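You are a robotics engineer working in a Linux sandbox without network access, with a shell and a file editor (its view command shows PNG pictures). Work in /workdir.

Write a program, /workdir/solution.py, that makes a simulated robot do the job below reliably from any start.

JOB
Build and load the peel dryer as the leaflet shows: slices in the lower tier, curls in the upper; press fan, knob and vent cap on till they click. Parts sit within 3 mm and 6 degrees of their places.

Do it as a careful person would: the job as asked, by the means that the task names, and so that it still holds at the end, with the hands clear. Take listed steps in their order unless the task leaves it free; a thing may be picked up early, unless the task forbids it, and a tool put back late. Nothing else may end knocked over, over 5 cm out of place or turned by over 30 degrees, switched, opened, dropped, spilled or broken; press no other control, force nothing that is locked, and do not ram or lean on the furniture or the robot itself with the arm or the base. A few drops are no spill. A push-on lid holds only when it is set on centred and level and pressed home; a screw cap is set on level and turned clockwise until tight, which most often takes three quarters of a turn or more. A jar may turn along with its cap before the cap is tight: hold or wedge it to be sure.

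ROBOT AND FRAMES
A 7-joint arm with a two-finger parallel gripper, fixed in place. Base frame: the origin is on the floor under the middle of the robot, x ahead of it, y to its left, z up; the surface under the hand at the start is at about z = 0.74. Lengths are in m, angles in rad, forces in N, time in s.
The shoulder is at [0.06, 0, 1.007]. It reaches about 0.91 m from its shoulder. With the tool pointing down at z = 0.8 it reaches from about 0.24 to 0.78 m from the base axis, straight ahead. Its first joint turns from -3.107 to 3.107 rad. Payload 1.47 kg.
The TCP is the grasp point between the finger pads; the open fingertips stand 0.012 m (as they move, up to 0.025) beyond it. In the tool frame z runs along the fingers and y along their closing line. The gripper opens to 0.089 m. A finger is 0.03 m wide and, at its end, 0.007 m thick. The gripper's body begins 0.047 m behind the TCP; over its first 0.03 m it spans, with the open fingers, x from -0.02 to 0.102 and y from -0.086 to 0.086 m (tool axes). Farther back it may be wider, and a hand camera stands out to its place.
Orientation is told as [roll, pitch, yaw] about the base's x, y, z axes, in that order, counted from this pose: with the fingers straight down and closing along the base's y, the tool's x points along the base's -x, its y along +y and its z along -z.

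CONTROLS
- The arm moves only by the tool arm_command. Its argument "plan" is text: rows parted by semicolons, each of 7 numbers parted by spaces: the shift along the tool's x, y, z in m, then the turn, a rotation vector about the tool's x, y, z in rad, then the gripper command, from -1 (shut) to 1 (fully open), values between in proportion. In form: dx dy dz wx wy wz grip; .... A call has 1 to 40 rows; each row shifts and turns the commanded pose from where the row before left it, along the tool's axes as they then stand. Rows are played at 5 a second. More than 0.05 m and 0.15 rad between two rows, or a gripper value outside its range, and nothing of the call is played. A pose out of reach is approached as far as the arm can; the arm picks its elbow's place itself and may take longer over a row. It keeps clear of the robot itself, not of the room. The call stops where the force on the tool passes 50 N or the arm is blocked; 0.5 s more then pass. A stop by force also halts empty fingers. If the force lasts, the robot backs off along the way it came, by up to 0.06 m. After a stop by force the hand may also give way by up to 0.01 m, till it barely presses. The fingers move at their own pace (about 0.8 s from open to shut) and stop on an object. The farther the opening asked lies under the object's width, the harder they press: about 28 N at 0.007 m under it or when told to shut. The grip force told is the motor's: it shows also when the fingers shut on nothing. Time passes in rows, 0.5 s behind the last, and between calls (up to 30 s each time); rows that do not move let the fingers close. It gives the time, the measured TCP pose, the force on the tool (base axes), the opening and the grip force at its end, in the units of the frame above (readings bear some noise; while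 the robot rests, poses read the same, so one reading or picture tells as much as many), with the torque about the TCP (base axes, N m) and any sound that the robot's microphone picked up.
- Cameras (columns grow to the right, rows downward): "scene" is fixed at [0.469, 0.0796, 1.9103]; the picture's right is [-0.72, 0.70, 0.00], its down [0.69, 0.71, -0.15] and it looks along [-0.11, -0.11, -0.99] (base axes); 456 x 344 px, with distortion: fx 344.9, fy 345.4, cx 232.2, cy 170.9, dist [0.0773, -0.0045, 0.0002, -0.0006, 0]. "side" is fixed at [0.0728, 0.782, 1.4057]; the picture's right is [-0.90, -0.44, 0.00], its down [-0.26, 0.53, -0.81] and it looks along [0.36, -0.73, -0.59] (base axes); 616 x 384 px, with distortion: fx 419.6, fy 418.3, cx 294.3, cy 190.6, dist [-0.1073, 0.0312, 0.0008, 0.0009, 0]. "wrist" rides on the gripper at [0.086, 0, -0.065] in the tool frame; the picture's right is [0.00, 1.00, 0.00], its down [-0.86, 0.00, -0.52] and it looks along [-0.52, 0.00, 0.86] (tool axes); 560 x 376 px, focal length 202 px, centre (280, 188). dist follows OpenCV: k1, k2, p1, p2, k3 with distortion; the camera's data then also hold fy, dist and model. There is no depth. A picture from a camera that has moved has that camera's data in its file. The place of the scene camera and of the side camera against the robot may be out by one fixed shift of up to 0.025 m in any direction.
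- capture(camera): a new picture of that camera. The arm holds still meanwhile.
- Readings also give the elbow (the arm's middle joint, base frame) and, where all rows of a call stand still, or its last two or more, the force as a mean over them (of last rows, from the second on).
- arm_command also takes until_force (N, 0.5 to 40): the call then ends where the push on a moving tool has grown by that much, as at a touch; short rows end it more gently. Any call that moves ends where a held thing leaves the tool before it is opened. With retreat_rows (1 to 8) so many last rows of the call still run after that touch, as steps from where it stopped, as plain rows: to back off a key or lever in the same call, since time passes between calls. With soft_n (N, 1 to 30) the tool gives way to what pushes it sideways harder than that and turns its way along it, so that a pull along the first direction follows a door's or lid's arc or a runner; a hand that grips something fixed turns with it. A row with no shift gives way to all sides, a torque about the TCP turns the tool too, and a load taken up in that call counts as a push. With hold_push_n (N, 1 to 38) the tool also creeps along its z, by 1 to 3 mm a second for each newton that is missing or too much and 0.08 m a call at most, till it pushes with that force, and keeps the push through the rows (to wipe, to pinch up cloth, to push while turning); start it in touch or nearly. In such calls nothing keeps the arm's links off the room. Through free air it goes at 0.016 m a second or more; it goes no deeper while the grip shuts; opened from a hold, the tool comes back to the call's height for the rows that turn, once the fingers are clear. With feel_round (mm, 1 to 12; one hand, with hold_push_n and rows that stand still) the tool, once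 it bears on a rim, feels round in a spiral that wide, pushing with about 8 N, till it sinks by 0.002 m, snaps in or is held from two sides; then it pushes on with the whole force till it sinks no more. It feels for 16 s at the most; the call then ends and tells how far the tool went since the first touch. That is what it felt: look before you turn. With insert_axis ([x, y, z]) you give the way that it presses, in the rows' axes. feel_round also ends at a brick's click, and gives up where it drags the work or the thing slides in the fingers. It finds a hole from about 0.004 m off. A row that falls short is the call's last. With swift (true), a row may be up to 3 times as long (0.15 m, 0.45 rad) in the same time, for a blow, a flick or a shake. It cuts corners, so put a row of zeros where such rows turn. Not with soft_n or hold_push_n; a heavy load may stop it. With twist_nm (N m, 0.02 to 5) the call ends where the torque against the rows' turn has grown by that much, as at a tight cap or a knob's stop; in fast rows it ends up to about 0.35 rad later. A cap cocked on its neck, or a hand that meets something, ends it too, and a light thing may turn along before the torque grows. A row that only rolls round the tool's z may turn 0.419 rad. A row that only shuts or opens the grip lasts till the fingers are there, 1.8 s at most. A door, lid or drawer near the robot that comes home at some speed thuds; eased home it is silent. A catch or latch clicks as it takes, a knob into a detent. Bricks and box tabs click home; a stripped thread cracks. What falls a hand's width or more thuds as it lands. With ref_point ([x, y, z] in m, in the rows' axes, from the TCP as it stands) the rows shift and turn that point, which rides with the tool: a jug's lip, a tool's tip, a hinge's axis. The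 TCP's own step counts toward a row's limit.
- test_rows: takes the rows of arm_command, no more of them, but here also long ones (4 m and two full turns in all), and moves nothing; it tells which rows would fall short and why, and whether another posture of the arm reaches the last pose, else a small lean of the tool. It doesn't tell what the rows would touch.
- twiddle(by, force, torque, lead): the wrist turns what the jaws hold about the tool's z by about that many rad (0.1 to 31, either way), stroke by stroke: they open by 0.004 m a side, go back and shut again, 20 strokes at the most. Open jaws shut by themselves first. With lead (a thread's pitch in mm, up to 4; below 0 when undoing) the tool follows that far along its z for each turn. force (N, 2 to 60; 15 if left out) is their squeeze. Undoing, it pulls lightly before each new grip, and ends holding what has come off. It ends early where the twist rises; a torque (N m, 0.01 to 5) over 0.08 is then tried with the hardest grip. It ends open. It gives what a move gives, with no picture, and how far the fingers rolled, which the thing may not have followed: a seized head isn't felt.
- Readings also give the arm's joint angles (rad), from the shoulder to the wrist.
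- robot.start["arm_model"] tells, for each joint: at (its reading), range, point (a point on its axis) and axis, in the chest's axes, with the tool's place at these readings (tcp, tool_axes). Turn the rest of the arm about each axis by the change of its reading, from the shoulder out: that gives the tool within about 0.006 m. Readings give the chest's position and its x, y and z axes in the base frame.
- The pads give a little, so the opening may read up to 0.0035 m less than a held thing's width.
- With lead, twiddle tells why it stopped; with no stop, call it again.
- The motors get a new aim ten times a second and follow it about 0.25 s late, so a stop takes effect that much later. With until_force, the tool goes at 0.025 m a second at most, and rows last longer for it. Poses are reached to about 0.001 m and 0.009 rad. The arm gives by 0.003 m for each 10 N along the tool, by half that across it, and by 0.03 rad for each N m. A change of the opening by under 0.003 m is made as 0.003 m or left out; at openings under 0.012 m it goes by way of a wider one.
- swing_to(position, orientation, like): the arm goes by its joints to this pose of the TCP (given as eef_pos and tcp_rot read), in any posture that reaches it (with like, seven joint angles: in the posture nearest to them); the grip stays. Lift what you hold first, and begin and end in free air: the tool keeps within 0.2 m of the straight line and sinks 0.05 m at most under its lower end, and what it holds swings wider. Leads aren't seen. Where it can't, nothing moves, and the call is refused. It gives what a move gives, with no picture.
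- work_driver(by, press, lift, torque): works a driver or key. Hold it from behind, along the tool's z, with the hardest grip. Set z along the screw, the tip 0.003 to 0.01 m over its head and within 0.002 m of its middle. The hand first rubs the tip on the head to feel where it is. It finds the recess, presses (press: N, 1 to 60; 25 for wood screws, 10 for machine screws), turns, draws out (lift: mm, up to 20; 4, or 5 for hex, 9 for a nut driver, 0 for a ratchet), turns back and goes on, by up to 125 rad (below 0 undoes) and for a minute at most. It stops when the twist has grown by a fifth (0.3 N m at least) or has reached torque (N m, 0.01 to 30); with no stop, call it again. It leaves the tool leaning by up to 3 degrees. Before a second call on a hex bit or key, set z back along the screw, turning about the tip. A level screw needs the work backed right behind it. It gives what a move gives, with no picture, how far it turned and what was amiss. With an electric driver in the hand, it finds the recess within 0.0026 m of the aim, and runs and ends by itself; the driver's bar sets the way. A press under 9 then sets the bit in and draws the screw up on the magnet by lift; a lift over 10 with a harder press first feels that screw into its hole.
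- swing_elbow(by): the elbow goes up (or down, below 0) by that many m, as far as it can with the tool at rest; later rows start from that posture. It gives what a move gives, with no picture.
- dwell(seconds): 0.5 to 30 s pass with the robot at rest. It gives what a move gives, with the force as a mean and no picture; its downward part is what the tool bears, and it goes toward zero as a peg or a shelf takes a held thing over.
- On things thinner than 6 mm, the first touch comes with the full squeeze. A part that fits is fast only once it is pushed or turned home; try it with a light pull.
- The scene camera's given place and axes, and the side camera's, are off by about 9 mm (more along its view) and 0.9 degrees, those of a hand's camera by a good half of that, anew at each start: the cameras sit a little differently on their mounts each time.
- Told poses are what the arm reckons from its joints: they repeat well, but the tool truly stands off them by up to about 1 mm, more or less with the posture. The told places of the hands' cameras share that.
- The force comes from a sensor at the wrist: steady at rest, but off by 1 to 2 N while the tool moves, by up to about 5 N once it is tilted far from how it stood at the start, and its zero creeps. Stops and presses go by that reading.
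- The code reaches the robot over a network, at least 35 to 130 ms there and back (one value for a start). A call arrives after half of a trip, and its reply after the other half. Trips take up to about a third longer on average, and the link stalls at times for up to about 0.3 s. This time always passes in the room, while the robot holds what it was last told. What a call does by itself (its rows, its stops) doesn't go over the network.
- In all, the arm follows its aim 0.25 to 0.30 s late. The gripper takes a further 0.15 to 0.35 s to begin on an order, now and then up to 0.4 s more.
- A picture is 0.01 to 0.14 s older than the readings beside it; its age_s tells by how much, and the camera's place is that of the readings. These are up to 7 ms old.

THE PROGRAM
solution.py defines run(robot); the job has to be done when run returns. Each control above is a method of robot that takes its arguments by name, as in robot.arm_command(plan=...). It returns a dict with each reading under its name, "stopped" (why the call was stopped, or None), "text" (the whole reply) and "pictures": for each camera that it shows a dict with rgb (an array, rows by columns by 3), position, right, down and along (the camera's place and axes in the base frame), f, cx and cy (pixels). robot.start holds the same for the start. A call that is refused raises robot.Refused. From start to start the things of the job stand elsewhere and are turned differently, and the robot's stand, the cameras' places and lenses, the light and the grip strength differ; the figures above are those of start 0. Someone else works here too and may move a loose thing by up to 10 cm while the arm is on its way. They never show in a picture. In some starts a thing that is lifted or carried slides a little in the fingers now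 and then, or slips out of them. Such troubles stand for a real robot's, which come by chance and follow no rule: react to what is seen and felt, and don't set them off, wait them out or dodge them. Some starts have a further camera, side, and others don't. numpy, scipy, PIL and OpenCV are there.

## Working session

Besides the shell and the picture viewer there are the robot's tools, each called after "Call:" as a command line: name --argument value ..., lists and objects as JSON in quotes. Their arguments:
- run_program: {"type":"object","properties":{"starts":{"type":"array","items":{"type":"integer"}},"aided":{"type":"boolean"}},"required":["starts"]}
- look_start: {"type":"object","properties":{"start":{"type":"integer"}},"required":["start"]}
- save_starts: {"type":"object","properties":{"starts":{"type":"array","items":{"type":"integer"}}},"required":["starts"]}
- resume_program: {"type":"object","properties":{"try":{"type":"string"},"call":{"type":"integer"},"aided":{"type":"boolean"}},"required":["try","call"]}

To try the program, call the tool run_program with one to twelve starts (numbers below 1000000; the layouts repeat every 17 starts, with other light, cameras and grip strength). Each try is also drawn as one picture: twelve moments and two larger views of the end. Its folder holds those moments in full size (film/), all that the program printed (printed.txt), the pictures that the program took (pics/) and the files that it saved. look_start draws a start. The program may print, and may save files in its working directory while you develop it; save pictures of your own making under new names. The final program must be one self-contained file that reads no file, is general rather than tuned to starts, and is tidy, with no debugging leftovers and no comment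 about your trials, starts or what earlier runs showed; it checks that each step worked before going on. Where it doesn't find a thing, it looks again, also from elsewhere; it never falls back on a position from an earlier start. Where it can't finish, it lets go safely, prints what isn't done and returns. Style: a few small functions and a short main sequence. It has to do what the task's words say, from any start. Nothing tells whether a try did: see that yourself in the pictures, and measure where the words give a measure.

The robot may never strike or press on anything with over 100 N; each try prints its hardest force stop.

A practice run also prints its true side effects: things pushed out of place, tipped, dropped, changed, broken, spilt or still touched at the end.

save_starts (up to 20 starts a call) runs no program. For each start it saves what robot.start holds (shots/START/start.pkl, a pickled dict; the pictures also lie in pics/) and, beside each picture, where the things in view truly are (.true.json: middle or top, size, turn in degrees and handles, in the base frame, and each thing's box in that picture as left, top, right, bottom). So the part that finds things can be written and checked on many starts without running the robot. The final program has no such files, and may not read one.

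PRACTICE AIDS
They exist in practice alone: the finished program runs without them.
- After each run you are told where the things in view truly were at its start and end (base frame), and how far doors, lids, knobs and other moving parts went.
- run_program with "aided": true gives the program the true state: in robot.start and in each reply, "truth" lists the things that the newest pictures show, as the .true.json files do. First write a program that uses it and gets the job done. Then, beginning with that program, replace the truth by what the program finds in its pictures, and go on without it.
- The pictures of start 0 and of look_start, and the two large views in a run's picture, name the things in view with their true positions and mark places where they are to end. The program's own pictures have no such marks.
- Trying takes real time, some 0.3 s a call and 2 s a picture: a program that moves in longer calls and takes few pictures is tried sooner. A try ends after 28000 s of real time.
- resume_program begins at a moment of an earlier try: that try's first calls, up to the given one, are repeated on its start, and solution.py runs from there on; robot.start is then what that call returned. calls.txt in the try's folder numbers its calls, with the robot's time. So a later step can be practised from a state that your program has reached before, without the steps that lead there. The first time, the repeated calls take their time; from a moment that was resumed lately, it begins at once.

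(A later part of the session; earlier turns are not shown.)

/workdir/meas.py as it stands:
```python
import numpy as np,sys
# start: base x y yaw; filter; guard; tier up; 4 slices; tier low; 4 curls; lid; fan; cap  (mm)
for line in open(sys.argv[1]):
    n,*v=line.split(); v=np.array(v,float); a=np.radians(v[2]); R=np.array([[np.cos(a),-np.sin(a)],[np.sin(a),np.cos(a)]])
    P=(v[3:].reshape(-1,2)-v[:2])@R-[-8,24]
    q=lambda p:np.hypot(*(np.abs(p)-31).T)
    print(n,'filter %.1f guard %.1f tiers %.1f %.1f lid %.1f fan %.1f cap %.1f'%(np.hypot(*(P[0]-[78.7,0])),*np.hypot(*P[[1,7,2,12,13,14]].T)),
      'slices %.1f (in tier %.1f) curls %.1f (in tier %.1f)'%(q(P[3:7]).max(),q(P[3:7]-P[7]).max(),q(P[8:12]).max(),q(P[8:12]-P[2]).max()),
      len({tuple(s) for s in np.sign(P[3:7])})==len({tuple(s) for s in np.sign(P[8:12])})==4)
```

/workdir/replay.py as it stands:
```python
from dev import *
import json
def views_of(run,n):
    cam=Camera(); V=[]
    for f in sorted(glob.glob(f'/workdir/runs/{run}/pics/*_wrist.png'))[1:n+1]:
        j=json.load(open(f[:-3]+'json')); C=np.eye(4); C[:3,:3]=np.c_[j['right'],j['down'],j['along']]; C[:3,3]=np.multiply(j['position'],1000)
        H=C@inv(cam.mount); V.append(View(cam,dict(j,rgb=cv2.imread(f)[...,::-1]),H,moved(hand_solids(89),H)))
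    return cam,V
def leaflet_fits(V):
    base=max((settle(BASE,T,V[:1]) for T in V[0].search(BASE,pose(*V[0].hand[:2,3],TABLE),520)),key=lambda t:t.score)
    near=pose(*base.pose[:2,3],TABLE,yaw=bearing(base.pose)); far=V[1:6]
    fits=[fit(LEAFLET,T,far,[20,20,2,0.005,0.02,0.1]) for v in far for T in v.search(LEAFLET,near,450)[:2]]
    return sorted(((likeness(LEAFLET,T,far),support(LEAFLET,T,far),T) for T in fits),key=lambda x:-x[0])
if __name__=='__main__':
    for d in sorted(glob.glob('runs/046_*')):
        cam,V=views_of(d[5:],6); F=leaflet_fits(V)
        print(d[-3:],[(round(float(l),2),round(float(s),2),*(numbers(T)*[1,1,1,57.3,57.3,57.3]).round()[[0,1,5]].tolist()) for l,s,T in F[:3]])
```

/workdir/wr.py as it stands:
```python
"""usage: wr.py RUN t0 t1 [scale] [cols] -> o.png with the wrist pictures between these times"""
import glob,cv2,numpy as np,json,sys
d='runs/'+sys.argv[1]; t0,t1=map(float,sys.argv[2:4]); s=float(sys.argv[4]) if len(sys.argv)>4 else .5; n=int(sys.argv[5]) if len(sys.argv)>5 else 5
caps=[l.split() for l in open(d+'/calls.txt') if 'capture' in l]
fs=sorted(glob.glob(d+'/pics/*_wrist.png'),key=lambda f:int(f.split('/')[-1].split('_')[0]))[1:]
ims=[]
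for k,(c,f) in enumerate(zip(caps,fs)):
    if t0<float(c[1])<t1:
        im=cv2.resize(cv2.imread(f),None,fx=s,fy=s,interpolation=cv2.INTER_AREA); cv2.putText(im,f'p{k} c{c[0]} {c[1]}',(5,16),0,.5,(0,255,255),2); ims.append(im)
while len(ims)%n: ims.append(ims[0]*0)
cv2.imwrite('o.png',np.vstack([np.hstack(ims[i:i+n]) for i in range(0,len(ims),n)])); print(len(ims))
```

View /workdir/runs/084_start243/film.png

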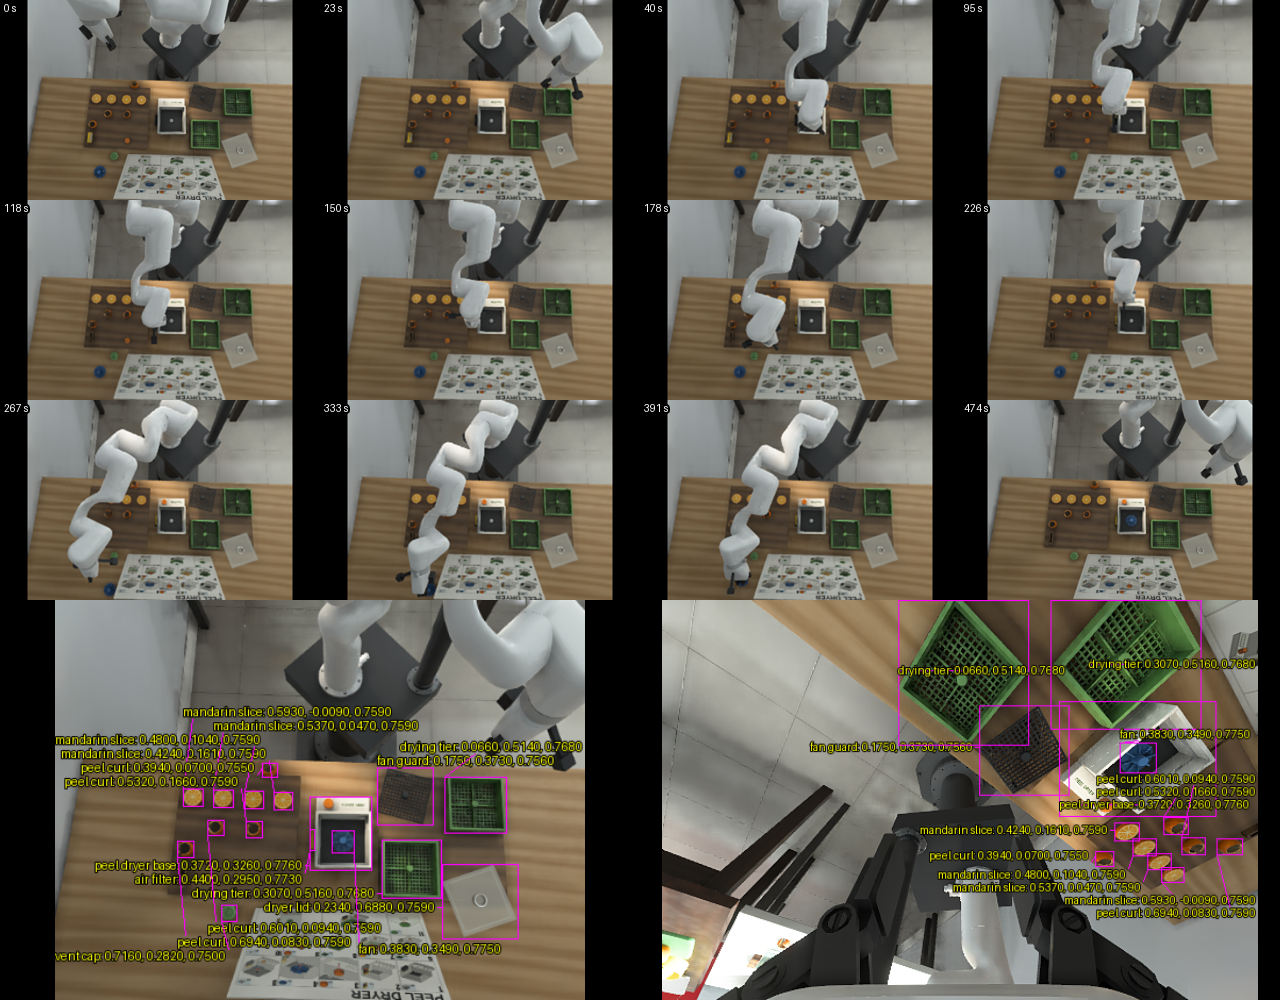

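Call:
run_program --starts '[255,256,257,258,259,260,261,262,263,264,265,266]'

```text
start 255: the program ran to its end; ended at 1220 s after 658 calls; force stops 0; side effects: none; picture: runs/085_start255/film.png
truly, at the start (base frame, m): peel dryer base middle [0.44, -0.029, 0.776], turned -88.0 degrees; air filter middle [0.568, -0.431, 0.775], turned -90.0 degrees; fan guard middle [0.351, 0.175, 0.756], turned -94.0 degrees; drying tier middle [0.362, 0.344, 0.768], turned -94.0 degrees; mandarin slice middle [0.363, -0.186, 0.759], turned -90.0 degrees; mandarin slice middle [0.363, -0.266, 0.759], turned -90.0 degrees; mandarin slice middle [0.363, -0.346, 0.759], turned -90.0 degrees; mandarin slice middle [0.363, -0.426, 0.759], turned -90.0 degrees; drying tier middle [0.521, 0.164, 0.768], turned -94.0 degrees; peel curl middle [0.426, -0.196, 0.759], turned -1.0 degrees; peel curl middle [0.296, -0.288, 0.759], turned 116.0 degrees; peel curl middle [0.497, -0.335, 0.759], turned -44.0 degrees; peel curl middle [0.432, -0.415, 0.759], turned -52.0 degrees; dryer lid middle [0.53, 0.377, 0.759], turned 8.0 degrees; fan middle [0.676, -0.332, 0.75], turned 19.0 degrees; vent cap middle [0.736, -0.41, 0.75], turned 69.0 degrees
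truly, at the end (base frame, m): peel dryer base middle [0.44, -0.029, 0.776], turned -88.0 degrees; air filter middle [0.466, -0.099, 0.773], turned -88.0 degrees; fan guard middle [0.463, -0.021, 0.796], turned -178.0 degrees; drying tier middle [0.464, -0.02, 0.86], turned -179.0 degrees; mandarin slice middle [0.496, -0.05, 0.816], turned -102.0 degrees; mandarin slice middle [0.494, 0.011, 0.816], turned -29.0 degrees; mandarin slice middle [0.433, 0.011, 0.816], turned -75.0 degrees; mandarin slice middle [0.435, -0.053, 0.816], turned -29.0 degrees; drying tier middle [0.464, -0.02, 0.826], turned -88.0 degrees; peel curl middle [0.496, -0.05, 0.857], turned -14.0 degrees; peel curl middle [0.493, 0.011, 0.857], turned -154.0 degrees; peel curl middle [0.432, 0.01, 0.857], turned -58.0 degrees; peel curl middle [0.434, -0.051, 0.857], turned 39.0 degrees; dryer lid middle [0.464, -0.019, 0.885], turned 1.0 degrees; fan middle [0.464, -0.02, 0.775], turned 7.0 degrees; vent cap middle [0.464, -0.019, 0.897], turned 100.0 degrees
Trying again: the part slipped out of the fingers.
The dryer is built and loaded.

start 256: the program ran to its end; ended at 1148 s after 662 calls; force stops 0; side effects: none; picture: runs/085_start256/film.png
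truly, at the start (base frame, m): peel dryer base middle [0.403, 0.353, 0.776], turned -45.0 degrees; air filter middle [0.742, 0.132, 0.775], turned -45.0 degrees; fan guard middle [0.171, 0.371, 0.756], turned 144.0 degrees; drying tier middle [0.036, 0.51, 0.768], turned 49.0 degrees; mandarin slice middle [0.424, 0.161, 0.759], turned -45.0 degrees; mandarin slice middle [0.48, 0.104, 0.759], turned -45.0 degrees; mandarin slice middle [0.537, 0.047, 0.759], turned -45.0 degrees; mandarin slice middle [0.593, -0.009, 0.759], turned -45.0 degrees; drying tier middle [0.309, 0.523, 0.768], turned -45.0 degrees; peel curl middle [0.398, 0.069, 0.756], turned -35.0 degrees; peel curl middle [0.571, -0.082, 0.756], turned 37.0 degrees; peel curl middle [0.498, 0.189, 0.759], turned 94.0 degrees; peel curl middle [0.548, 0.15, 0.759], turned -36.0 degrees; dryer lid middle [0.159, 0.675, 0.759], turned -51.0 degrees; fan middle [0.568, 0.332, 0.758], turned -56.0 degrees; vent cap middle [0.706, 0.18, 0.758], turned -103.0 degrees
truly, at the end (base frame, m): peel dryer base middle [0.403, 0.353, 0.776], turned -45.0 degrees; air filter middle [0.47, 0.321, 0.773], turned -45.0 degrees; fan guard middle [0.414, 0.377, 0.796], turned 135.0 degrees; drying tier middle [0.415, 0.376, 0.86], turned 45.0 degrees; mandarin slice middle [0.413, 0.419, 0.816], turned 14.0 degrees; mandarin slice middle [0.459, 0.376, 0.816], turned -59.0 degrees; mandarin slice middle [0.415, 0.332, 0.816], turned 59.0 degrees; mandarin slice middle [0.371, 0.375, 0.816], turned 45.0 degrees; drying tier middle [0.415, 0.375, 0.826], turned -45.0 degrees; peel curl middle [0.415, 0.332, 0.857], turned -143.0 degrees; peel curl middle [0.372, 0.375, 0.857], turned 48.0 degrees; peel curl middle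 [0.415, 0.42, 0.857], turned 170.0 degrees; peel curl middle [0.458, 0.376, 0.857], turned -49.0 degrees; dryer lid middle [0.415, 0.376, 0.885], turned -45.0 degrees; fan middle [0.414, 0.376, 0.775], turned 57.0 degrees; vent cap middle [0.415, 0.376, 0.897], turned -74.0 degrees
Trying again: the fingers missed the slice.
The dryer is built and loaded.

start 257: the program ran to its end; ended at 1085 s after 607 calls; force stops 0; side effects: none; picture: runs/085_start257/film.png
truly, at the start (base frame, m): peel dryer base middle [0.53, 0.006, 0.776], turned -92.0 degrees; air filter middle [0.618, -0.381, 0.775], turned -90.0 degrees; fan guard middle [0.372, 0.197, 0.756], turned -10.0 degrees; drying tier middle [0.394, 0.438, 0.768], turned 25.0 degrees; mandarin slice middle [0.413, -0.136, 0.759], turned -90.0 degrees; mandarin slice middle [0.413, -0.216, 0.759], turned -90.0 degrees; mandarin slice middle [0.413, -0.296, 0.759], turned -90.0 degrees; mandarin slice middle [0.413, -0.376, 0.759], turned -90.0 degrees; drying tier middle [0.589, 0.209, 0.768], turned -90.0 degrees; peel curl middle [0.549, -0.211, 0.759], turned -79.0 degrees; peel curl middle [0.351, -0.329, 0.759], turned -85.0 degrees; peel curl middle [0.49, -0.276, 0.759], turned 70.0 degrees; peel curl middle [0.491, -0.363, 0.759], turned -163.0 degrees; dryer lid middle [0.635, 0.394, 0.759], turned 77.0 degrees; fan middle [0.562, -0.14, 0.758], turned 7.0 degrees; vent cap middle [0.782, -0.281, 0.75], turned 97.0 degrees
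truly, at the end (base frame, m): peel dryer base middle [0.53, 0.006, 0.776], turned -92.0 degrees; air filter middle [0.552, -0.066, 0.773], turned -93.0 degrees; fan guard middle [0.554, 0.013, 0.796], turned -3.0 degrees; drying tier middle [0.555, 0.012, 0.86], turned -3.0 degrees; mandarin slice middle [0.586, 0.043, 0.816], turned -17.0 degrees; mandarin slice middle [0.585, -0.019, 0.816], turned -107.0 degrees; mandarin slice middle [0.523, -0.018, 0.816], turned -48.0 degrees; mandarin slice middle [0.524, 0.045, 0.816], turned -106.0 degrees; drying tier middle [0.555, 0.012, 0.826], turned -93.0 degrees; peel curl middle [0.522, -0.018, 0.857], turned -8.0 degrees; peel curl middle [0.526, 0.044, 0.857], turned -89.0 degrees; peel curl middle [0.586, 0.042, 0.857], turned 142.0 degrees; peel curl middle [0.584, -0.02, 0.857], turned -166.0 degrees; dryer lid middle [0.555, 0.013, 0.885], turned -3.0 degrees; fan middle [0.554, 0.013, 0.775], turned 95.0 degrees; vent cap middle [0.555, 0.013, 0.897], turned 95.0 degrees
The dryer is built and loaded.

start 258: the program ran to its end; ended at 1136 s after 650 calls; force stops 0; side effects: none; picture: runs/085_start258/film.png
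truly, at the start (base frame, m): peel dryer base middle [0.422, 0.018, 0.776], turned -89.0 degrees; air filter middle [0.568, -0.381, 0.775], turned -90.0 degrees; fan guard middle [0.367, 0.196, 0.756], turned -91.0 degrees; drying tier middle [0.325, 0.395, 0.768], turned -91.0 degrees; mandarin slice middle [0.363, -0.136, 0.759], turned -90.0 degrees; mandarin slice middle [0.363, -0.216, 0.759], turned -90.0 degrees; mandarin slice middle [0.363, -0.296, 0.759], turned -90.0 degrees; mandarin slice middle [0.363, -0.376, 0.759], turned -90.0 degrees; drying tier middle [0.537, 0.193, 0.768], turned -91.0 degrees; peel curl middle [0.296, -0.249, 0.759], turned -32.0 degrees; peel curl middle [0.469, -0.216, 0.759], turned -20.0 degrees; peel curl middle [0.481, -0.281, 0.759], turned -97.0 degrees; peel curl middle [0.482, -0.39, 0.759], turned 74.0 degrees; dryer lid middle [0.612, 0.373, 0.759], turned 84.0 degrees; fan middle [0.704, -0.287, 0.75], turned -149.0 degrees; vent cap middle [0.548, -0.27, 0.758], turned -170.0 degrees
truly, at the end (base frame, m): peel dryer base middle [0.422, 0.018, 0.776], turned -89.0 degrees; air filter middle [0.448, -0.051, 0.773], turned -89.0 degrees; fan guard middle [0.446, 0.028, 0.796], turned -89.0 degrees; drying tier middle [0.446, 0.027, 0.86], turned -179.0 degrees; mandarin slice middle [0.415, -0.004, 0.816], turned 15.0 degrees; mandarin slice middle [0.476, 0.059, 0.816], turned -29.0 degrees; mandarin slice middle [0.477, -0.002, 0.816], turned -89.0 degrees; mandarin slice middle [0.413, 0.058, 0.816], turned -88.0 degrees; drying tier middle [0.446, 0.027, 0.826], turned -89.0 degrees; peel curl middle [0.415, -0.005, 0.857], turned 59.0 degrees; peel curl middle [0.475, 0.059, 0.857], turned 58.0 degrees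; peel curl middle [0.476, -0.004, 0.857], turned -110.0 degrees; peel curl middle [0.414, 0.058, 0.857], turned 60.0 degrees; dryer lid middle [0.445, 0.028, 0.885], turned 91.0 degrees; fan middle [0.446, 0.027, 0.775], turned -57.0 degrees; vent cap middle [0.445, 0.028, 0.897], turned -145.0 degrees
Trying again: the part slipped out of the fingers.
The dryer is built and loaded.

start 259: the program ran to its end; ended at 1358 s after 734 calls; force stops 0; side effects: none; picture: runs/085_start259/film.png
truly, at the start (base frame, m): peel dryer base middle [0.391, 0.279, 0.776], turned 128.0 degrees; air filter middle [0.774, 0.094, 0.775], turned -45.0 degrees; fan guard middle [0.224, 0.367, 0.756], turned -45.0 degrees; drying tier middle [0.057, 0.544, 0.768], turned -139.0 degrees; mandarin slice middle [0.456, 0.124, 0.759], turned -45.0 degrees; mandarin slice middle [0.512, 0.067, 0.759], turned -45.0 degrees; mandarin slice middle [0.568, 0.01, 0.759], turned -45.0 degrees; mandarin slice middle [0.624, -0.047, 0.759], turned -45.0 degrees; drying tier middle [0.344, 0.487, 0.768], turned -45.0 degrees; peel curl middle [0.556, 0.11, 0.759], turned 61.0 degrees; peel curl middle [0.62, 0.155, 0.759], turned 57.0 degrees; peel curl middle [0.499, -0.013, 0.759], turned -115.0 degrees; peel curl middle [0.701, -0.017, 0.759], turned 29.0 degrees; dryer lid middle [0.242, 0.612, 0.759], turned -128.0 degrees; fan middle [0.633, 0.264, 0.758], turned 70.0 degrees; vent cap middle [0.691, 0.215, 0.758], turned 61.0 degrees
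truly, at the end (base frame, m): peel dryer base middle [0.391, 0.279, 0.776], turned 128.0 degrees; air filter middle [0.329, 0.319, 0.773], turned -52.0 degrees; fan guard middle [0.378, 0.256, 0.796], turned -52.0 degrees; drying tier middle [0.378, 0.257, 0.86], turned 129.0 degrees; mandarin slice middle [0.373, 0.214, 0.816], turned 52.0 degrees; mandarin slice middle [0.382, 0.301, 0.816], turned 24.0 degrees; mandarin slice middle [0.421, 0.253, 0.816], turned -52.0 degrees; mandarin slice middle [0.333, 0.261, 0.816], turned -51.0 degrees; drying tier middle [0.378, 0.258, 0.826], turned -51.0 degrees; peel curl middle [0.383, 0.302, 0.857], turned 129.0 degrees; peel curl middle [0.335, 0.262, 0.857], turned 55.0 degrees; peel curl middle [0.421, 0.252, 0.857], turned -122.0 degrees; peel curl middle [0.373, 0.214, 0.857], turned 113.0 degrees; dryer lid middle [0.377, 0.258, 0.885], turned -141.0 degrees; fan middle [0.378, 0.257, 0.775], turned -160.0 degrees; vent cap middle [0.377, 0.258, 0.897], turned 176.0 degrees
Trying again: the knob is not where it seemed.
Trying again: the curl has to be set down and gripped anew.
The dryer is built and loaded.

start 260: the program ran to its end; ended at 1140 s after 657 calls; force stops 0; side effects: none; picture: runs/085_start260/film.png
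truly, at the start (base frame, m): peel dryer base middle [0.372, 0.326, 0.776], turned -44.0 degrees; air filter middle [0.742, 0.132, 0.775], turned -45.0 degrees; fan guard middle [0.175, 0.373, 0.756], turned -148.0 degrees; drying tier middle [0.066, 0.514, 0.768], turned -44.0 degrees; mandarin slice middle [0.424, 0.161, 0.759], turned -45.0 degrees; mandarin slice middle [0.48, 0.104, 0.759], turned -45.0 degrees; mandarin slice middle [0.537, 0.047, 0.759], turned -45.0 degrees; mandarin slice middle [0.593, -0.009, 0.759], turned -45.0 degrees; drying tier middle [0.307, 0.516, 0.768], turned -44.0 degrees; peel curl middle [0.394, 0.07, 0.755], turned 24.0 degrees; peel curl middle [0.532, 0.166, 0.759], turned 82.0 degrees; peel curl middle [0.601, 0.094, 0.759], turned 128.0 degrees; peel curl middle [0.694, 0.083, 0.759], turned -168.0 degrees; dryer lid middle [0.234, 0.688, 0.759], turned 155.0 degrees; fan middle [0.818, 0.288, 0.75], turned -123.0 degrees; vent cap middle [0.716, 0.282, 0.75], turned -117.0 degrees
truly, at the end (base frame, m): peel dryer base middle [0.372, 0.326, 0.776], turned -44.0 degrees; air filter middle [0.44, 0.295, 0.773], turned -44.0 degrees; fan guard middle [0.383, 0.349, 0.796], turned -134.0 degrees; drying tier middle [0.383, 0.35, 0.86], turned -43.0 degrees; mandarin slice middle [0.381, 0.393, 0.816], turned 61.0 degrees; mandarin slice middle [0.426, 0.351, 0.816], turned -58.0 degrees; mandarin slice middle [0.34, 0.348, 0.816], turned -119.0 degrees; mandarin slice middle [0.385, 0.305, 0.816], turned 47.0 degrees; drying tier middle [0.383, 0.349, 0.826], turned -43.0 degrees; peel curl middle [0.385, 0.305, 0.857], turned -75.0 degrees; peel curl middle [0.382, 0.393, 0.857], turned 158.0 degrees; peel curl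 middle [0.427, 0.351, 0.857], turned 115.0 degrees; peel curl middle [0.338, 0.348, 0.857], turned 148.0 degrees; dryer lid middle [0.383, 0.349, 0.885], turned 137.0 degrees; fan middle [0.383, 0.349, 0.775], turned 58.0 degrees; vent cap middle [0.383, 0.349, 0.897], turned -40.0 degrees
Trying again: the fingers missed the slice.
The dryer is built and loaded.

start 261: the program ran to its end; ended at 1279 s after 722 calls; force stops 0; side effects: none; picture: runs/085_start261/film.png
truly, at the start (base frame, m): peel dryer base middle [0.485, -0.035, 0.776], turned -90.0 degrees; air filter middle [0.555, -0.427, 0.775], turned -89.0 degrees; fan guard middle [0.367, 0.151, 0.756], turned 80.0 degrees; drying tier middle [0.346, 0.331, 0.768], turned -87.0 degrees; mandarin slice middle [0.348, -0.185, 0.759], turned -89.0 degrees; mandarin slice middle [0.348, -0.265, 0.759], turned -89.0 degrees; mandarin slice middle [0.349, -0.345, 0.759], turned -89.0 degrees; mandarin slice middle [0.35, -0.425, 0.759], turned -89.0 degrees; drying tier middle [0.526, 0.171, 0.768], turned -87.0 degrees; peel curl middle [0.418, -0.175, 0.759], turned -58.0 degrees; peel curl middle [0.468, -0.281, 0.759], turned 159.0 degrees; peel curl middle [0.474, -0.35, 0.759], turned -104.0 degrees; peel curl middle [0.47, -0.455, 0.759], turned 115.0 degrees; dryer lid middle [0.511, 0.369, 0.759], turned 173.0 degrees; fan middle [0.665, -0.347, 0.75], turned -110.0 degrees; vent cap middle [0.546, -0.184, 0.758], turned 21.0 degrees
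truly, at the end (base frame, m): peel dryer base middle [0.485, -0.035, 0.776], turned -90.0 degrees; air filter middle [0.51, -0.106, 0.773], turned -90.0 degrees; fan guard middle [0.509, -0.026, 0.796], turned 90.0 degrees; drying tier middle [0.51, -0.027, 0.86], turned -180.0 degrees; mandarin slice middle [0.54, -0.058, 0.816], turned -120.0 degrees; mandarin slice middle [0.478, 0.004, 0.816], turned -75.0 degrees; mandarin slice middle [0.54, 0.003, 0.816], turned 1.0 degrees; mandarin slice middle [0.478, -0.059, 0.816], turned 15.0 degrees; drying tier middle [0.509, -0.027, 0.826], turned -90.0 degrees; peel curl middle [0.477, 0.004, 0.857], turned -28.0 degrees; peel curl middle [0.54, -0.059, 0.857], turned 143.0 degrees; peel curl middle [0.54, 0.004, 0.857], turned -15.0 degrees; peel curl middle [0.477, -0.058, 0.857], turned -174.0 degrees; dryer lid middle [0.509, -0.026, 0.885], turned 90.0 degrees; fan middle [0.509, -0.027, 0.775], turned -117.0 degrees; vent cap middle [0.509, -0.026, 0.897], turned 80.0 degrees
Trying again: the fan is not where it seemed.
The dryer is built and loaded.

start 262: the program ran to its end; ended at 1382 s after 752 calls; force stops 0; side effects: none; picture: runs/085_start262/film.png
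truly, at the start (base frame, m): peel dryer base middle [0.428, 0.373, 0.776], turned -40.0 degrees; air filter middle [0.749, 0.122, 0.775], turned -42.0 degrees; fan guard middle [0.172, 0.368, 0.756], turned 130.0 degrees; drying tier middle [0.075, 0.567, 0.768], turned 159.0 degrees; mandarin slice middle [0.429, 0.136, 0.759], turned -42.0 degrees; mandarin slice middle [0.489, 0.082, 0.759], turned -42.0 degrees; mandarin slice middle [0.548, 0.028, 0.759], turned -42.0 degrees; mandarin slice middle [0.607, -0.026, 0.759], turned -42.0 degrees; drying tier middle [0.304, 0.517, 0.768], turned -46.0 degrees; peel curl middle [0.515, 0.24, 0.759], turned -77.0 degrees; peel curl middle [0.588, 0.095, 0.759], turned 7.0 degrees; peel curl middle [0.556, -0.076, 0.759], turned 66.0 degrees; peel curl middle [0.38, 0.098, 0.759], turned -54.0 degrees; dryer lid middle [0.217, 0.735, 0.757], turned 108.0 degrees; fan middle [0.571, 0.288, 0.758], turned -42.0 degrees; vent cap middle [0.709, 0.288, 0.75], turned 103.0 degrees
truly, at the end (base frame, m): peel dryer base middle [0.491, 0.298, 0.776], turned -37.0 degrees; air filter middle [0.562, 0.275, 0.773], turned -37.0 degrees; fan guard middle [0.498, 0.323, 0.796], turned 143.0 degrees; drying tier middle [0.499, 0.321, 0.826], turned 143.0 degrees; mandarin slice middle [0.541, 0.327, 0.816], turned -53.0 degrees; mandarin slice middle [0.456, 0.315, 0.816], turned -41.0 degrees; mandarin slice middle [0.504, 0.277, 0.816], turned 69.0 degrees; mandarin slice middle [0.492, 0.364, 0.816], turned 37.0 degrees; drying tier middle [0.498, 0.321, 0.86], turned -127.0 degrees; peel curl middle [0.505, 0.277, 0.857], turned 107.0 degrees; peel curl middle [0.542, 0.327, 0.857], turned 10.0 degrees; peel curl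 middle [0.454, 0.316, 0.857], turned 85.0 degrees; peel curl middle [0.492, 0.364, 0.857], turned 25.0 degrees; dryer lid middle [0.499, 0.322, 0.885], turned -127.0 degrees; fan middle [0.499, 0.322, 0.775], turned -65.0 degrees; vent cap middle [0.499, 0.322, 0.897], turned -163.0 degrees
Trying again: the part slipped out of the fingers.
Trying again: the lid is not where it seemed.
The dryer is built and loaded.

start 263: the program ran to its end; ended at 2444 s after 754 calls; force stops 0; side effects: none; picture: runs/085_start263/film.png
truly, at the start (base frame, m): peel dryer base middle [0.531, 0.344, 0.776], turned -36.0 degrees; air filter middle [0.883, 0.132, 0.775], turned -45.0 degrees; fan guard middle [0.278, 0.452, 0.756], turned -35.0 degrees; drying tier middle [0.168, 0.581, 0.768], turned -44.0 degrees; mandarin slice middle [0.565, 0.161, 0.759], turned -45.0 degrees; mandarin slice middle [0.622, 0.104, 0.759], turned -45.0 degrees; mandarin slice middle [0.678, 0.047, 0.759], turned -45.0 degrees; mandarin slice middle [0.735, -0.009, 0.759], turned -45.0 degrees; drying tier middle [0.45, 0.523, 0.768], turned -45.0 degrees; peel curl middle [0.64, 0.235, 0.759], turned -45.0 degrees; peel curl middle [0.672, 0.157, 0.759], turned -54.0 degrees; peel curl middle [0.642, -0.014, 0.759], turned 37.0 degrees; peel curl middle [0.733, 0.188, 0.759], turned -81.0 degrees; dryer lid middle [0.312, 0.668, 0.759], turned 127.0 degrees; fan middle [0.703, 0.288, 0.758], turned 168.0 degrees; vent cap middle [0.796, 0.25, 0.758], turned -4.0 degrees
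truly, at the end (base frame, m): peel dryer base middle [0.531, 0.344, 0.776], turned -36.0 degrees; air filter middle [0.592, 0.283, 0.766], turned -60.0 degrees; fan guard middle [0.278, 0.452, 0.756], turned -35.0 degrees; drying tier middle [0.168, 0.581, 0.768], turned -44.0 degrees; mandarin slice middle [0.565, 0.161, 0.759], turned -45.0 degrees; mandarin slice middle [0.622, 0.104, 0.759], turned -45.0 degrees; mandarin slice middle [0.678, 0.047, 0.759], turned -45.0 degrees; mandarin slice middle [0.735, -0.009, 0.759], turned -45.0 degrees; drying tier middle [0.45, 0.523, 0.768], turned -45.0 degrees; peel curl middle [0.64, 0.235, 0.759], turned -45.0 degrees; peel curl middle [0.672, 0.157, 0.759], turned -54.0 degrees; peel curl middle [0.642, -0.014, 0.759], turned 37.0 degrees; peel curl middle [0.733, 0.188, 0.759], turned -81.0 degrees; dryer lid middle [0.312, 0.668, 0.759], turned 127.0 degrees; fan middle [0.703, 0.289, 0.758], turned 168.0 degrees; vent cap middle [0.796, 0.25, 0.758], turned -4.0 degrees
Trying again: the filter has to be set down and gripped anew.
Trying again: the filter has to be set down and gripped anew.
Trying again: the filter has to be set down and gripped anew.
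Trying again: the part slipped out of the fingers.
Trying again: no filter was found that can be gripped.
Trying again: no filter was found that can be gripped.
Trying again: no filter was found that can be gripped.
Trying again: no filter was found that can be gripped.
Trying again: no filter was found that can be gripped.
Trying again: no filter was found that can be gripped.
Trying again: no filter was found that can be gripped.
Trying again: no filter was found that can be gripped.
Stopped: the filter could not be fitted. Not done: filter, knob, fan, guard, tier, slice, tier, curl, lid, cap.

start 264: the program ran to its end; ended at 1112 s after 652 calls; force stops 0; side effects: none; picture: runs/085_start264/film.png
truly, at the start (base frame, m): peel dryer base middle [0.525, 0.06, 0.776], turned -90.0 degrees; air filter middle [0.57, -0.325, 0.775], turned -89.0 degrees; fan guard middle [0.374, 0.257, 0.756], turned -90.0 degrees; drying tier middle [0.349, 0.478, 0.768], turned -45.0 degrees; mandarin slice middle [0.362, -0.082, 0.759], turned -89.0 degrees; mandarin slice middle [0.363, -0.162, 0.759], turned -89.0 degrees; mandarin slice middle [0.364, -0.242, 0.759], turned -89.0 degrees; mandarin slice middle [0.365, -0.322, 0.759], turned -89.0 degrees; drying tier middle [0.522, 0.248, 0.768], turned -90.0 degrees; peel curl middle [0.286, -0.083, 0.757], turned -97.0 degrees; peel curl middle [0.467, -0.121, 0.759], turned 3.0 degrees; peel curl middle [0.475, -0.182, 0.759], turned -144.0 degrees; peel curl middle [0.297, -0.183, 0.759], turned -5.0 degrees; dryer lid middle [0.576, 0.453, 0.759], turned 136.0 degrees; fan middle [0.596, -0.103, 0.758], turned 2.0 degrees; vent cap middle [0.59, -0.172, 0.758], turned 4.0 degrees
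truly, at the end (base frame, m): peel dryer base middle [0.525, 0.06, 0.776], turned -90.0 degrees; air filter middle [0.548, -0.01, 0.773], turned -90.0 degrees; fan guard middle [0.549, 0.068, 0.796], turned -90.0 degrees; drying tier middle [0.549, 0.067, 0.86], turned -90.0 degrees; mandarin slice middle [0.518, 0.038, 0.816], turned 31.0 degrees; mandarin slice middle [0.581, 0.098, 0.816], turned -45.0 degrees; mandarin slice middle [0.581, 0.036, 0.816], turned -90.0 degrees; mandarin slice middle [0.518, 0.099, 0.816], turned -90.0 degrees; drying tier middle [0.55, 0.067, 0.826], turned -90.0 degrees; peel curl middle [0.518, 0.099, 0.857], turned 94.0 degrees; peel curl middle [0.581, 0.098, 0.857], turned 78.0 degrees; peel curl middle [0.519, 0.036, 0.857], turned -71.0 degrees; peel curl middle [0.581, 0.036, 0.857], turned 70.0 degrees; dryer lid middle [0.549, 0.068, 0.885], turned 90.0 degrees; fan middle [0.549, 0.068, 0.775], turned 47.0 degrees; vent cap middle [0.549, 0.068, 0.898], turned 3.0 degrees
Trying again: the fingers missed the curl.
The dryer is built and loaded.

start 265: the program ran to its end; ended at 1211 s after 697 calls; force stops 0; side effects: none; picture: runs/085_start265/film.png
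truly, at the start (base frame, m): peel dryer base middle [0.487, -0.046, 0.776], turned -89.0 degrees; air filter middle [0.568, -0.431, 0.775], turned -90.0 degrees; fan guard middle [0.33, 0.136, 0.756], turned 85.0 degrees; drying tier middle [0.367, 0.357, 0.768], turned 107.0 degrees; mandarin slice middle [0.363, -0.186, 0.759], turned -90.0 degrees; mandarin slice middle [0.363, -0.266, 0.759], turned -90.0 degrees; mandarin slice middle [0.363, -0.346, 0.759], turned -90.0 degrees; mandarin slice middle [0.363, -0.426, 0.759], turned -90.0 degrees; drying tier middle [0.538, 0.151, 0.768], turned -90.0 degrees; peel curl middle [0.437, -0.424, 0.759], turned 9.0 degrees; peel curl middle [0.487, -0.24, 0.759], turned 33.0 degrees; peel curl middle [0.468, -0.346, 0.759], turned 50.0 degrees; peel curl middle [0.283, -0.252, 0.756], turned -51.0 degrees; dryer lid middle [0.549, 0.328, 0.759], turned 5.0 degrees; fan middle [0.731, -0.344, 0.75], turned 178.0 degrees; vent cap middle [0.587, -0.247, 0.758], turned -93.0 degrees
truly, at the end (base frame, m): peel dryer base middle [0.487, -0.046, 0.776], turned -89.0 degrees; air filter middle [0.513, -0.116, 0.773], turned -89.0 degrees; fan guard middle [0.511, -0.036, 0.796], turned -179.0 degrees; drying tier middle [0.51, -0.036, 0.86], turned 91.0 degrees; mandarin slice middle [0.541, -0.068, 0.816], turned -103.0 degrees; mandarin slice middle [0.477, -0.007, 0.816], turned -75.0 degrees; mandarin slice middle [0.54, -0.005, 0.816], turned 1.0 degrees; mandarin slice middle [0.478, -0.068, 0.816], turned -30.0 degrees; drying tier middle [0.51, -0.037, 0.826], turned -89.0 degrees; peel curl middle [0.541, -0.004, 0.857], turned 100.0 degrees; peel curl middle [0.542, -0.067, 0.857], turned 19.0 degrees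; peel curl middle [0.48, -0.068, 0.857], turned 50.0 degrees; peel curl middle [0.477, -0.006, 0.857], turned 122.0 degrees; dryer lid middle [0.511, -0.036, 0.885], turned 1.0 degrees; fan middle [0.511, -0.037, 0.775], turned -16.0 degrees; vent cap middle [0.511, -0.036, 0.897], turned -62.0 degrees
Trying again: the tier is not where it seemed.
Trying again: the fingers missed the curl.
The dryer is built and loaded.

start 266: the program ran to its end; ended at 1066 s after 621 calls; force stops 0; side effects: none; picture: runs/085_start266/film.png
truly, at the start (base frame, m): peel dryer base middle [0.428, -0.028, 0.776], turned -88.0 degrees; air filter middle [0.518, -0.431, 0.775], turned -90.0 degrees; fan guard middle [0.32, 0.172, 0.756], turned -88.0 degrees; drying tier middle [0.315, 0.342, 0.768], turned -88.0 degrees; mandarin slice middle [0.313, -0.186, 0.759], turned -90.0 degrees; mandarin slice middle [0.313, -0.266, 0.759], turned -90.0 degrees; mandarin slice middle [0.313, -0.346, 0.759], turned -90.0 degrees; mandarin slice middle [0.313, -0.426, 0.759], turned -90.0 degrees; drying tier middle [0.49, 0.177, 0.768], turned -88.0 degrees; peel curl middle [0.423, -0.154, 0.759], turned -139.0 degrees; peel curl middle [0.234, -0.246, 0.757], turned 21.0 degrees; peel curl middle [0.418, -0.345, 0.759], turned 50.0 degrees; peel curl middle [0.443, -0.423, 0.759], turned -158.0 degrees; dryer lid middle [0.517, 0.373, 0.759], turned 150.0 degrees; fan middle [0.533, -0.197, 0.758], turned -9.0 degrees; vent cap middle [0.682, -0.294, 0.75], turned 178.0 degrees
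truly, at the end (base frame, m): peel dryer base middle [0.428, -0.028, 0.776], turned -88.0 degrees; air filter middle [0.454, -0.097, 0.773], turned -88.0 degrees; fan guard middle [0.451, -0.019, 0.796], turned 2.0 degrees; drying tier middle [0.452, -0.02, 0.86], turned -178.0 degrees; mandarin slice middle [0.484, -0.049, 0.816], turned -42.0 degrees; mandarin slice middle [0.419, 0.01, 0.816], turned -73.0 degrees; mandarin slice middle [0.482, 0.013, 0.816], turned 17.0 degrees; mandarin slice middle [0.423, -0.052, 0.816], turned 16.0 degrees; drying tier middle [0.452, -0.019, 0.826], turned -88.0 degrees; peel curl middle [0.42, 0.01, 0.857], turned -92.0 degrees; peel curl middle [0.483, 0.013, 0.857], turned 63.0 degrees; peel curl middle [0.423, -0.051, 0.857], turned 141.0 degrees; peel curl middle [0.484, -0.049, 0.857], turned -156.0 degrees; dryer lid middle [0.452, -0.019, 0.885], turned 92.0 degrees; fan middle [0.451, -0.019, 0.775], turned -35.0 degrees; vent cap middle [0.452, -0.019, 0.897], turned -149.0 degrees
The dryer is built and loaded.
```

```bash
cd /workdir && cmp solution.py old/final_g.py
cat > m085.txt <<'E'
255 440 -29 -88 466 -99 463 -21 464 -20 496 -50 494 11 433 11 435 -53 464 -20 496 -50 493 11 432 10 434 -51 464 -19 464 -20 464 -19
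256 403 353 -45 470 321 414 377 415 376 413 419 459 376 415 332 371 375 415 375 415 332 372 375 415 420 458 376 415 376 414 376 415 376
257 530 6 -92 552 -66 554 13 555 12 586 43 585 -19 523 -18 524 45 555 12 522 -18 526 44 586 42 584 -20 555 13 554 13 555 13
258 422 18 -89 448 -51 446 28 446 27 415 -4 476 59 477 -2 413 58 446 27 415 -5 475 59 476 -4 414 58 445 28 446 27 445 28
259 391 279 128 329 319 378 256 378 257 373 214 382 301 421 253 333 261 378 258 383 302 335 262 421 252 373 214 377 258 378 257 377 258
260 372 326 -44 440 295 383 349 383 350 381 393 426 351 340 348 385 305 383 349 385 305 382 393 427 351 338 348 383 349 383 349 383 349
261 485 -35 -90 510 -106 509 -26 510 -27 540 -58 478 4 540 3 478 -59 509 -27 477 4 540 -59 540 4 477 -58 509 -26 509 -27 509 -26
262 491 298 -37 562 275 498 323 498 321 541 327 456 315 504 277 492 364 499 321 505 277 542 327 454 316 492 364 499 322 499 322 499 322
264 525 60 -90 548 -10 549 68 549 67 518 38 581 98 581 36 518 99 550 67 518 99 581 98 519 36 581 36 549 68 549 68 549 68
265 487 -46 -89 513 -116 511 -36 510 -36 541 -68 477 -7 540 -5 478 -68 510 -37 541 -4 542 -67 480 -68 477 -6 511 -36 511 -37 511 -36
266 428 -28 -88 454 -97 451 -19 452 -20 484 -49 419 10 482 13 423 -52 452 -19 420 10 483 13 423 -51 484 -49 452 -19 451 -19 452 -19
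E
python meas.py m085.txt; (nohup python leaf.py 085 > leaf085.txt 2>&1 &) ; python wr.py 085_start262 25 150 0.4 5; cp o.png o262.png; awk '$2>30 && $2<150 {printf "%s:%s:%s ", $1,$2,substr($4,1,3)}' runs/085_start262/calls.txt
```

```text
255 filter 0.5 guard 1.1 tiers 0.3 0.3 lid 1.2 fan 0.3 cap 1.2 slices 1.9 (in tier 1.5) curls 1.2 (in tier 1.4) True
256 filter 1.0 guard 1.4 tiers 0.9 0.8 lid 0.8 fan 0.5 cap 0.8 slices 1.4 (in tier 2.0) curls 1.7 (in tier 1.3) True
257 filter 0.7 guard 0.3 tiers 1.4 1.4 lid 0.8 fan 0.3 cap 0.8 slices 1.5 (in tier 1.5) curls 2.0 (in tier 1.1) True
258 filter 1.5 guard 1.6 tiers 0.6 0.6 lid 1.8 fan 0.6 cap 1.8 slices 2.1 (in tier 1.6) curls 1.7 (in tier 1.6) True
259 filter 1.0 guard 2.2 tiers 1.0 1.3 lid 0.1 fan 1.3 cap 0.1 slices 2.3 (in tier 2.8) curls 2.0 (in tier 1.5) True
260 filter 1.0 guard 0.2 tiers 0.2 1.2 lid 0.2 fan 0.2 cap 0.2 slices 1.6 (in tier 1.5) curls 1.4 (in tier 1.7) True
261 filter 1.0 guard 1.0 tiers 0.0 1.0 lid 1.0 fan 0.0 cap 1.0 slices 1.0 (in tier 1.0) curls 1.0 (in tier 2.0) True
262 filter 0.4 guard 1.5 tiers 1.0 1.4 lid 0.1 fan 0.1 cap 0.1 slices 1.9 (in tier 1.4) curls 1.7 (in tier 1.2) True
264 filter 1.2 guard 0.0 tiers 1.4 1.0 lid 0.0 fan 0.0 cap 0.0 slices 1.4 (in tier 2.2) curls 1.4 (in tier 1.0) True
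265 filter 0.8 guard 1.6 tiers 1.0 1.8 lid 1.6 fan 0.6 cap 1.6 slices 2.7 (in tier 1.6) curls 2.6 (in tier 1.5) True
266 filter 0.9 guard 0.7 tiers 0.3 0.9 lid 0.3 fan 0.7 cap 0.3 slices 1.4 (in tier 1.3) curls 1.4 (in tier 1.4) True
10
26:31.9:swi 27:32.9:dwe 28:32.9:cap 29:35.5:swi 30:36.5:dwe 31:36.5:cap 32:69.9:swi 33:71.0:dwe 34:71.0:cap 35:74.2:arm 36:75.4:swi 37:76.4:dwe 38:76.5:cap 39:78.2:swi 40:81.6:arm 41:83.3:arm 42:84.5:arm 43:91.2:arm 44:92.1:swi 45:93.2:dwe 46:93.2:cap 47:95.8:arm 48:96.9:dwe 49:96.9:cap 50:100.6:arm 51:106.4:arm 52:107.3:arm 53:108.5:arm 54:111.7:arm 55:113.0:arm 56:115.0:arm 57:116.0:arm 58:118.3:arm 59:120.7:arm 60:121.5:arm 61:123.0:arm 62:124.6:arm 63:126.0:arm 64:127.5:arm 65:130.0:swi 66:132.2:arm 67:136.7:arm 68:137.6:arm 69:138.8:arm 70:139.8:arm 71:140.9:arm 72:142.1:arm 73:143.2:arm 74:144.4:arm 75:145.4:arm 76:146.5:arm 77:147.7:arm 78:148.8:arm 
```

View /workdir/o262.png

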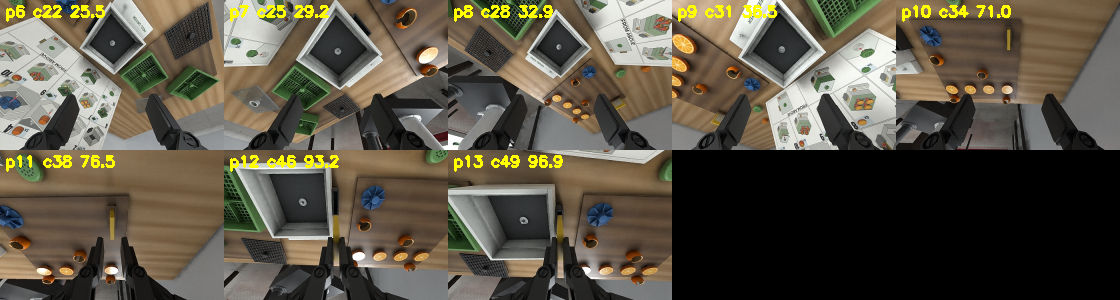

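View /workdir/runs/085_start263/film.png

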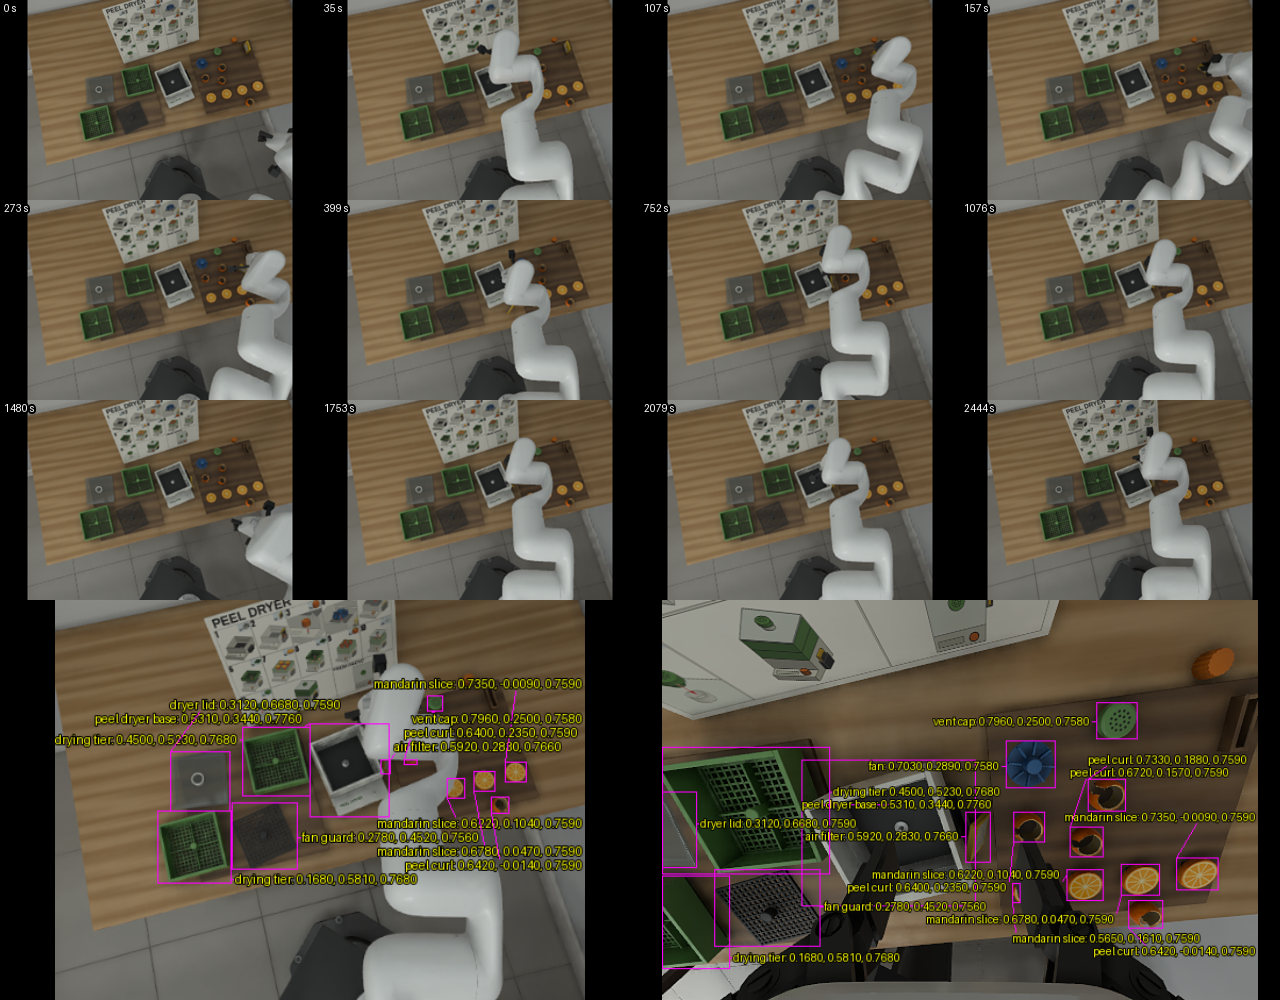

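Call:
save_starts --starts '[262,263]'

```text
shots/262: start.pkl, pics/000_scene.true.json, pics/000_wrist.true.json, pics/000_side.true.json
shots/263: start.pkl, pics/000_scene.true.json, pics/000_wrist.true.json, pics/000_side.true.json
```

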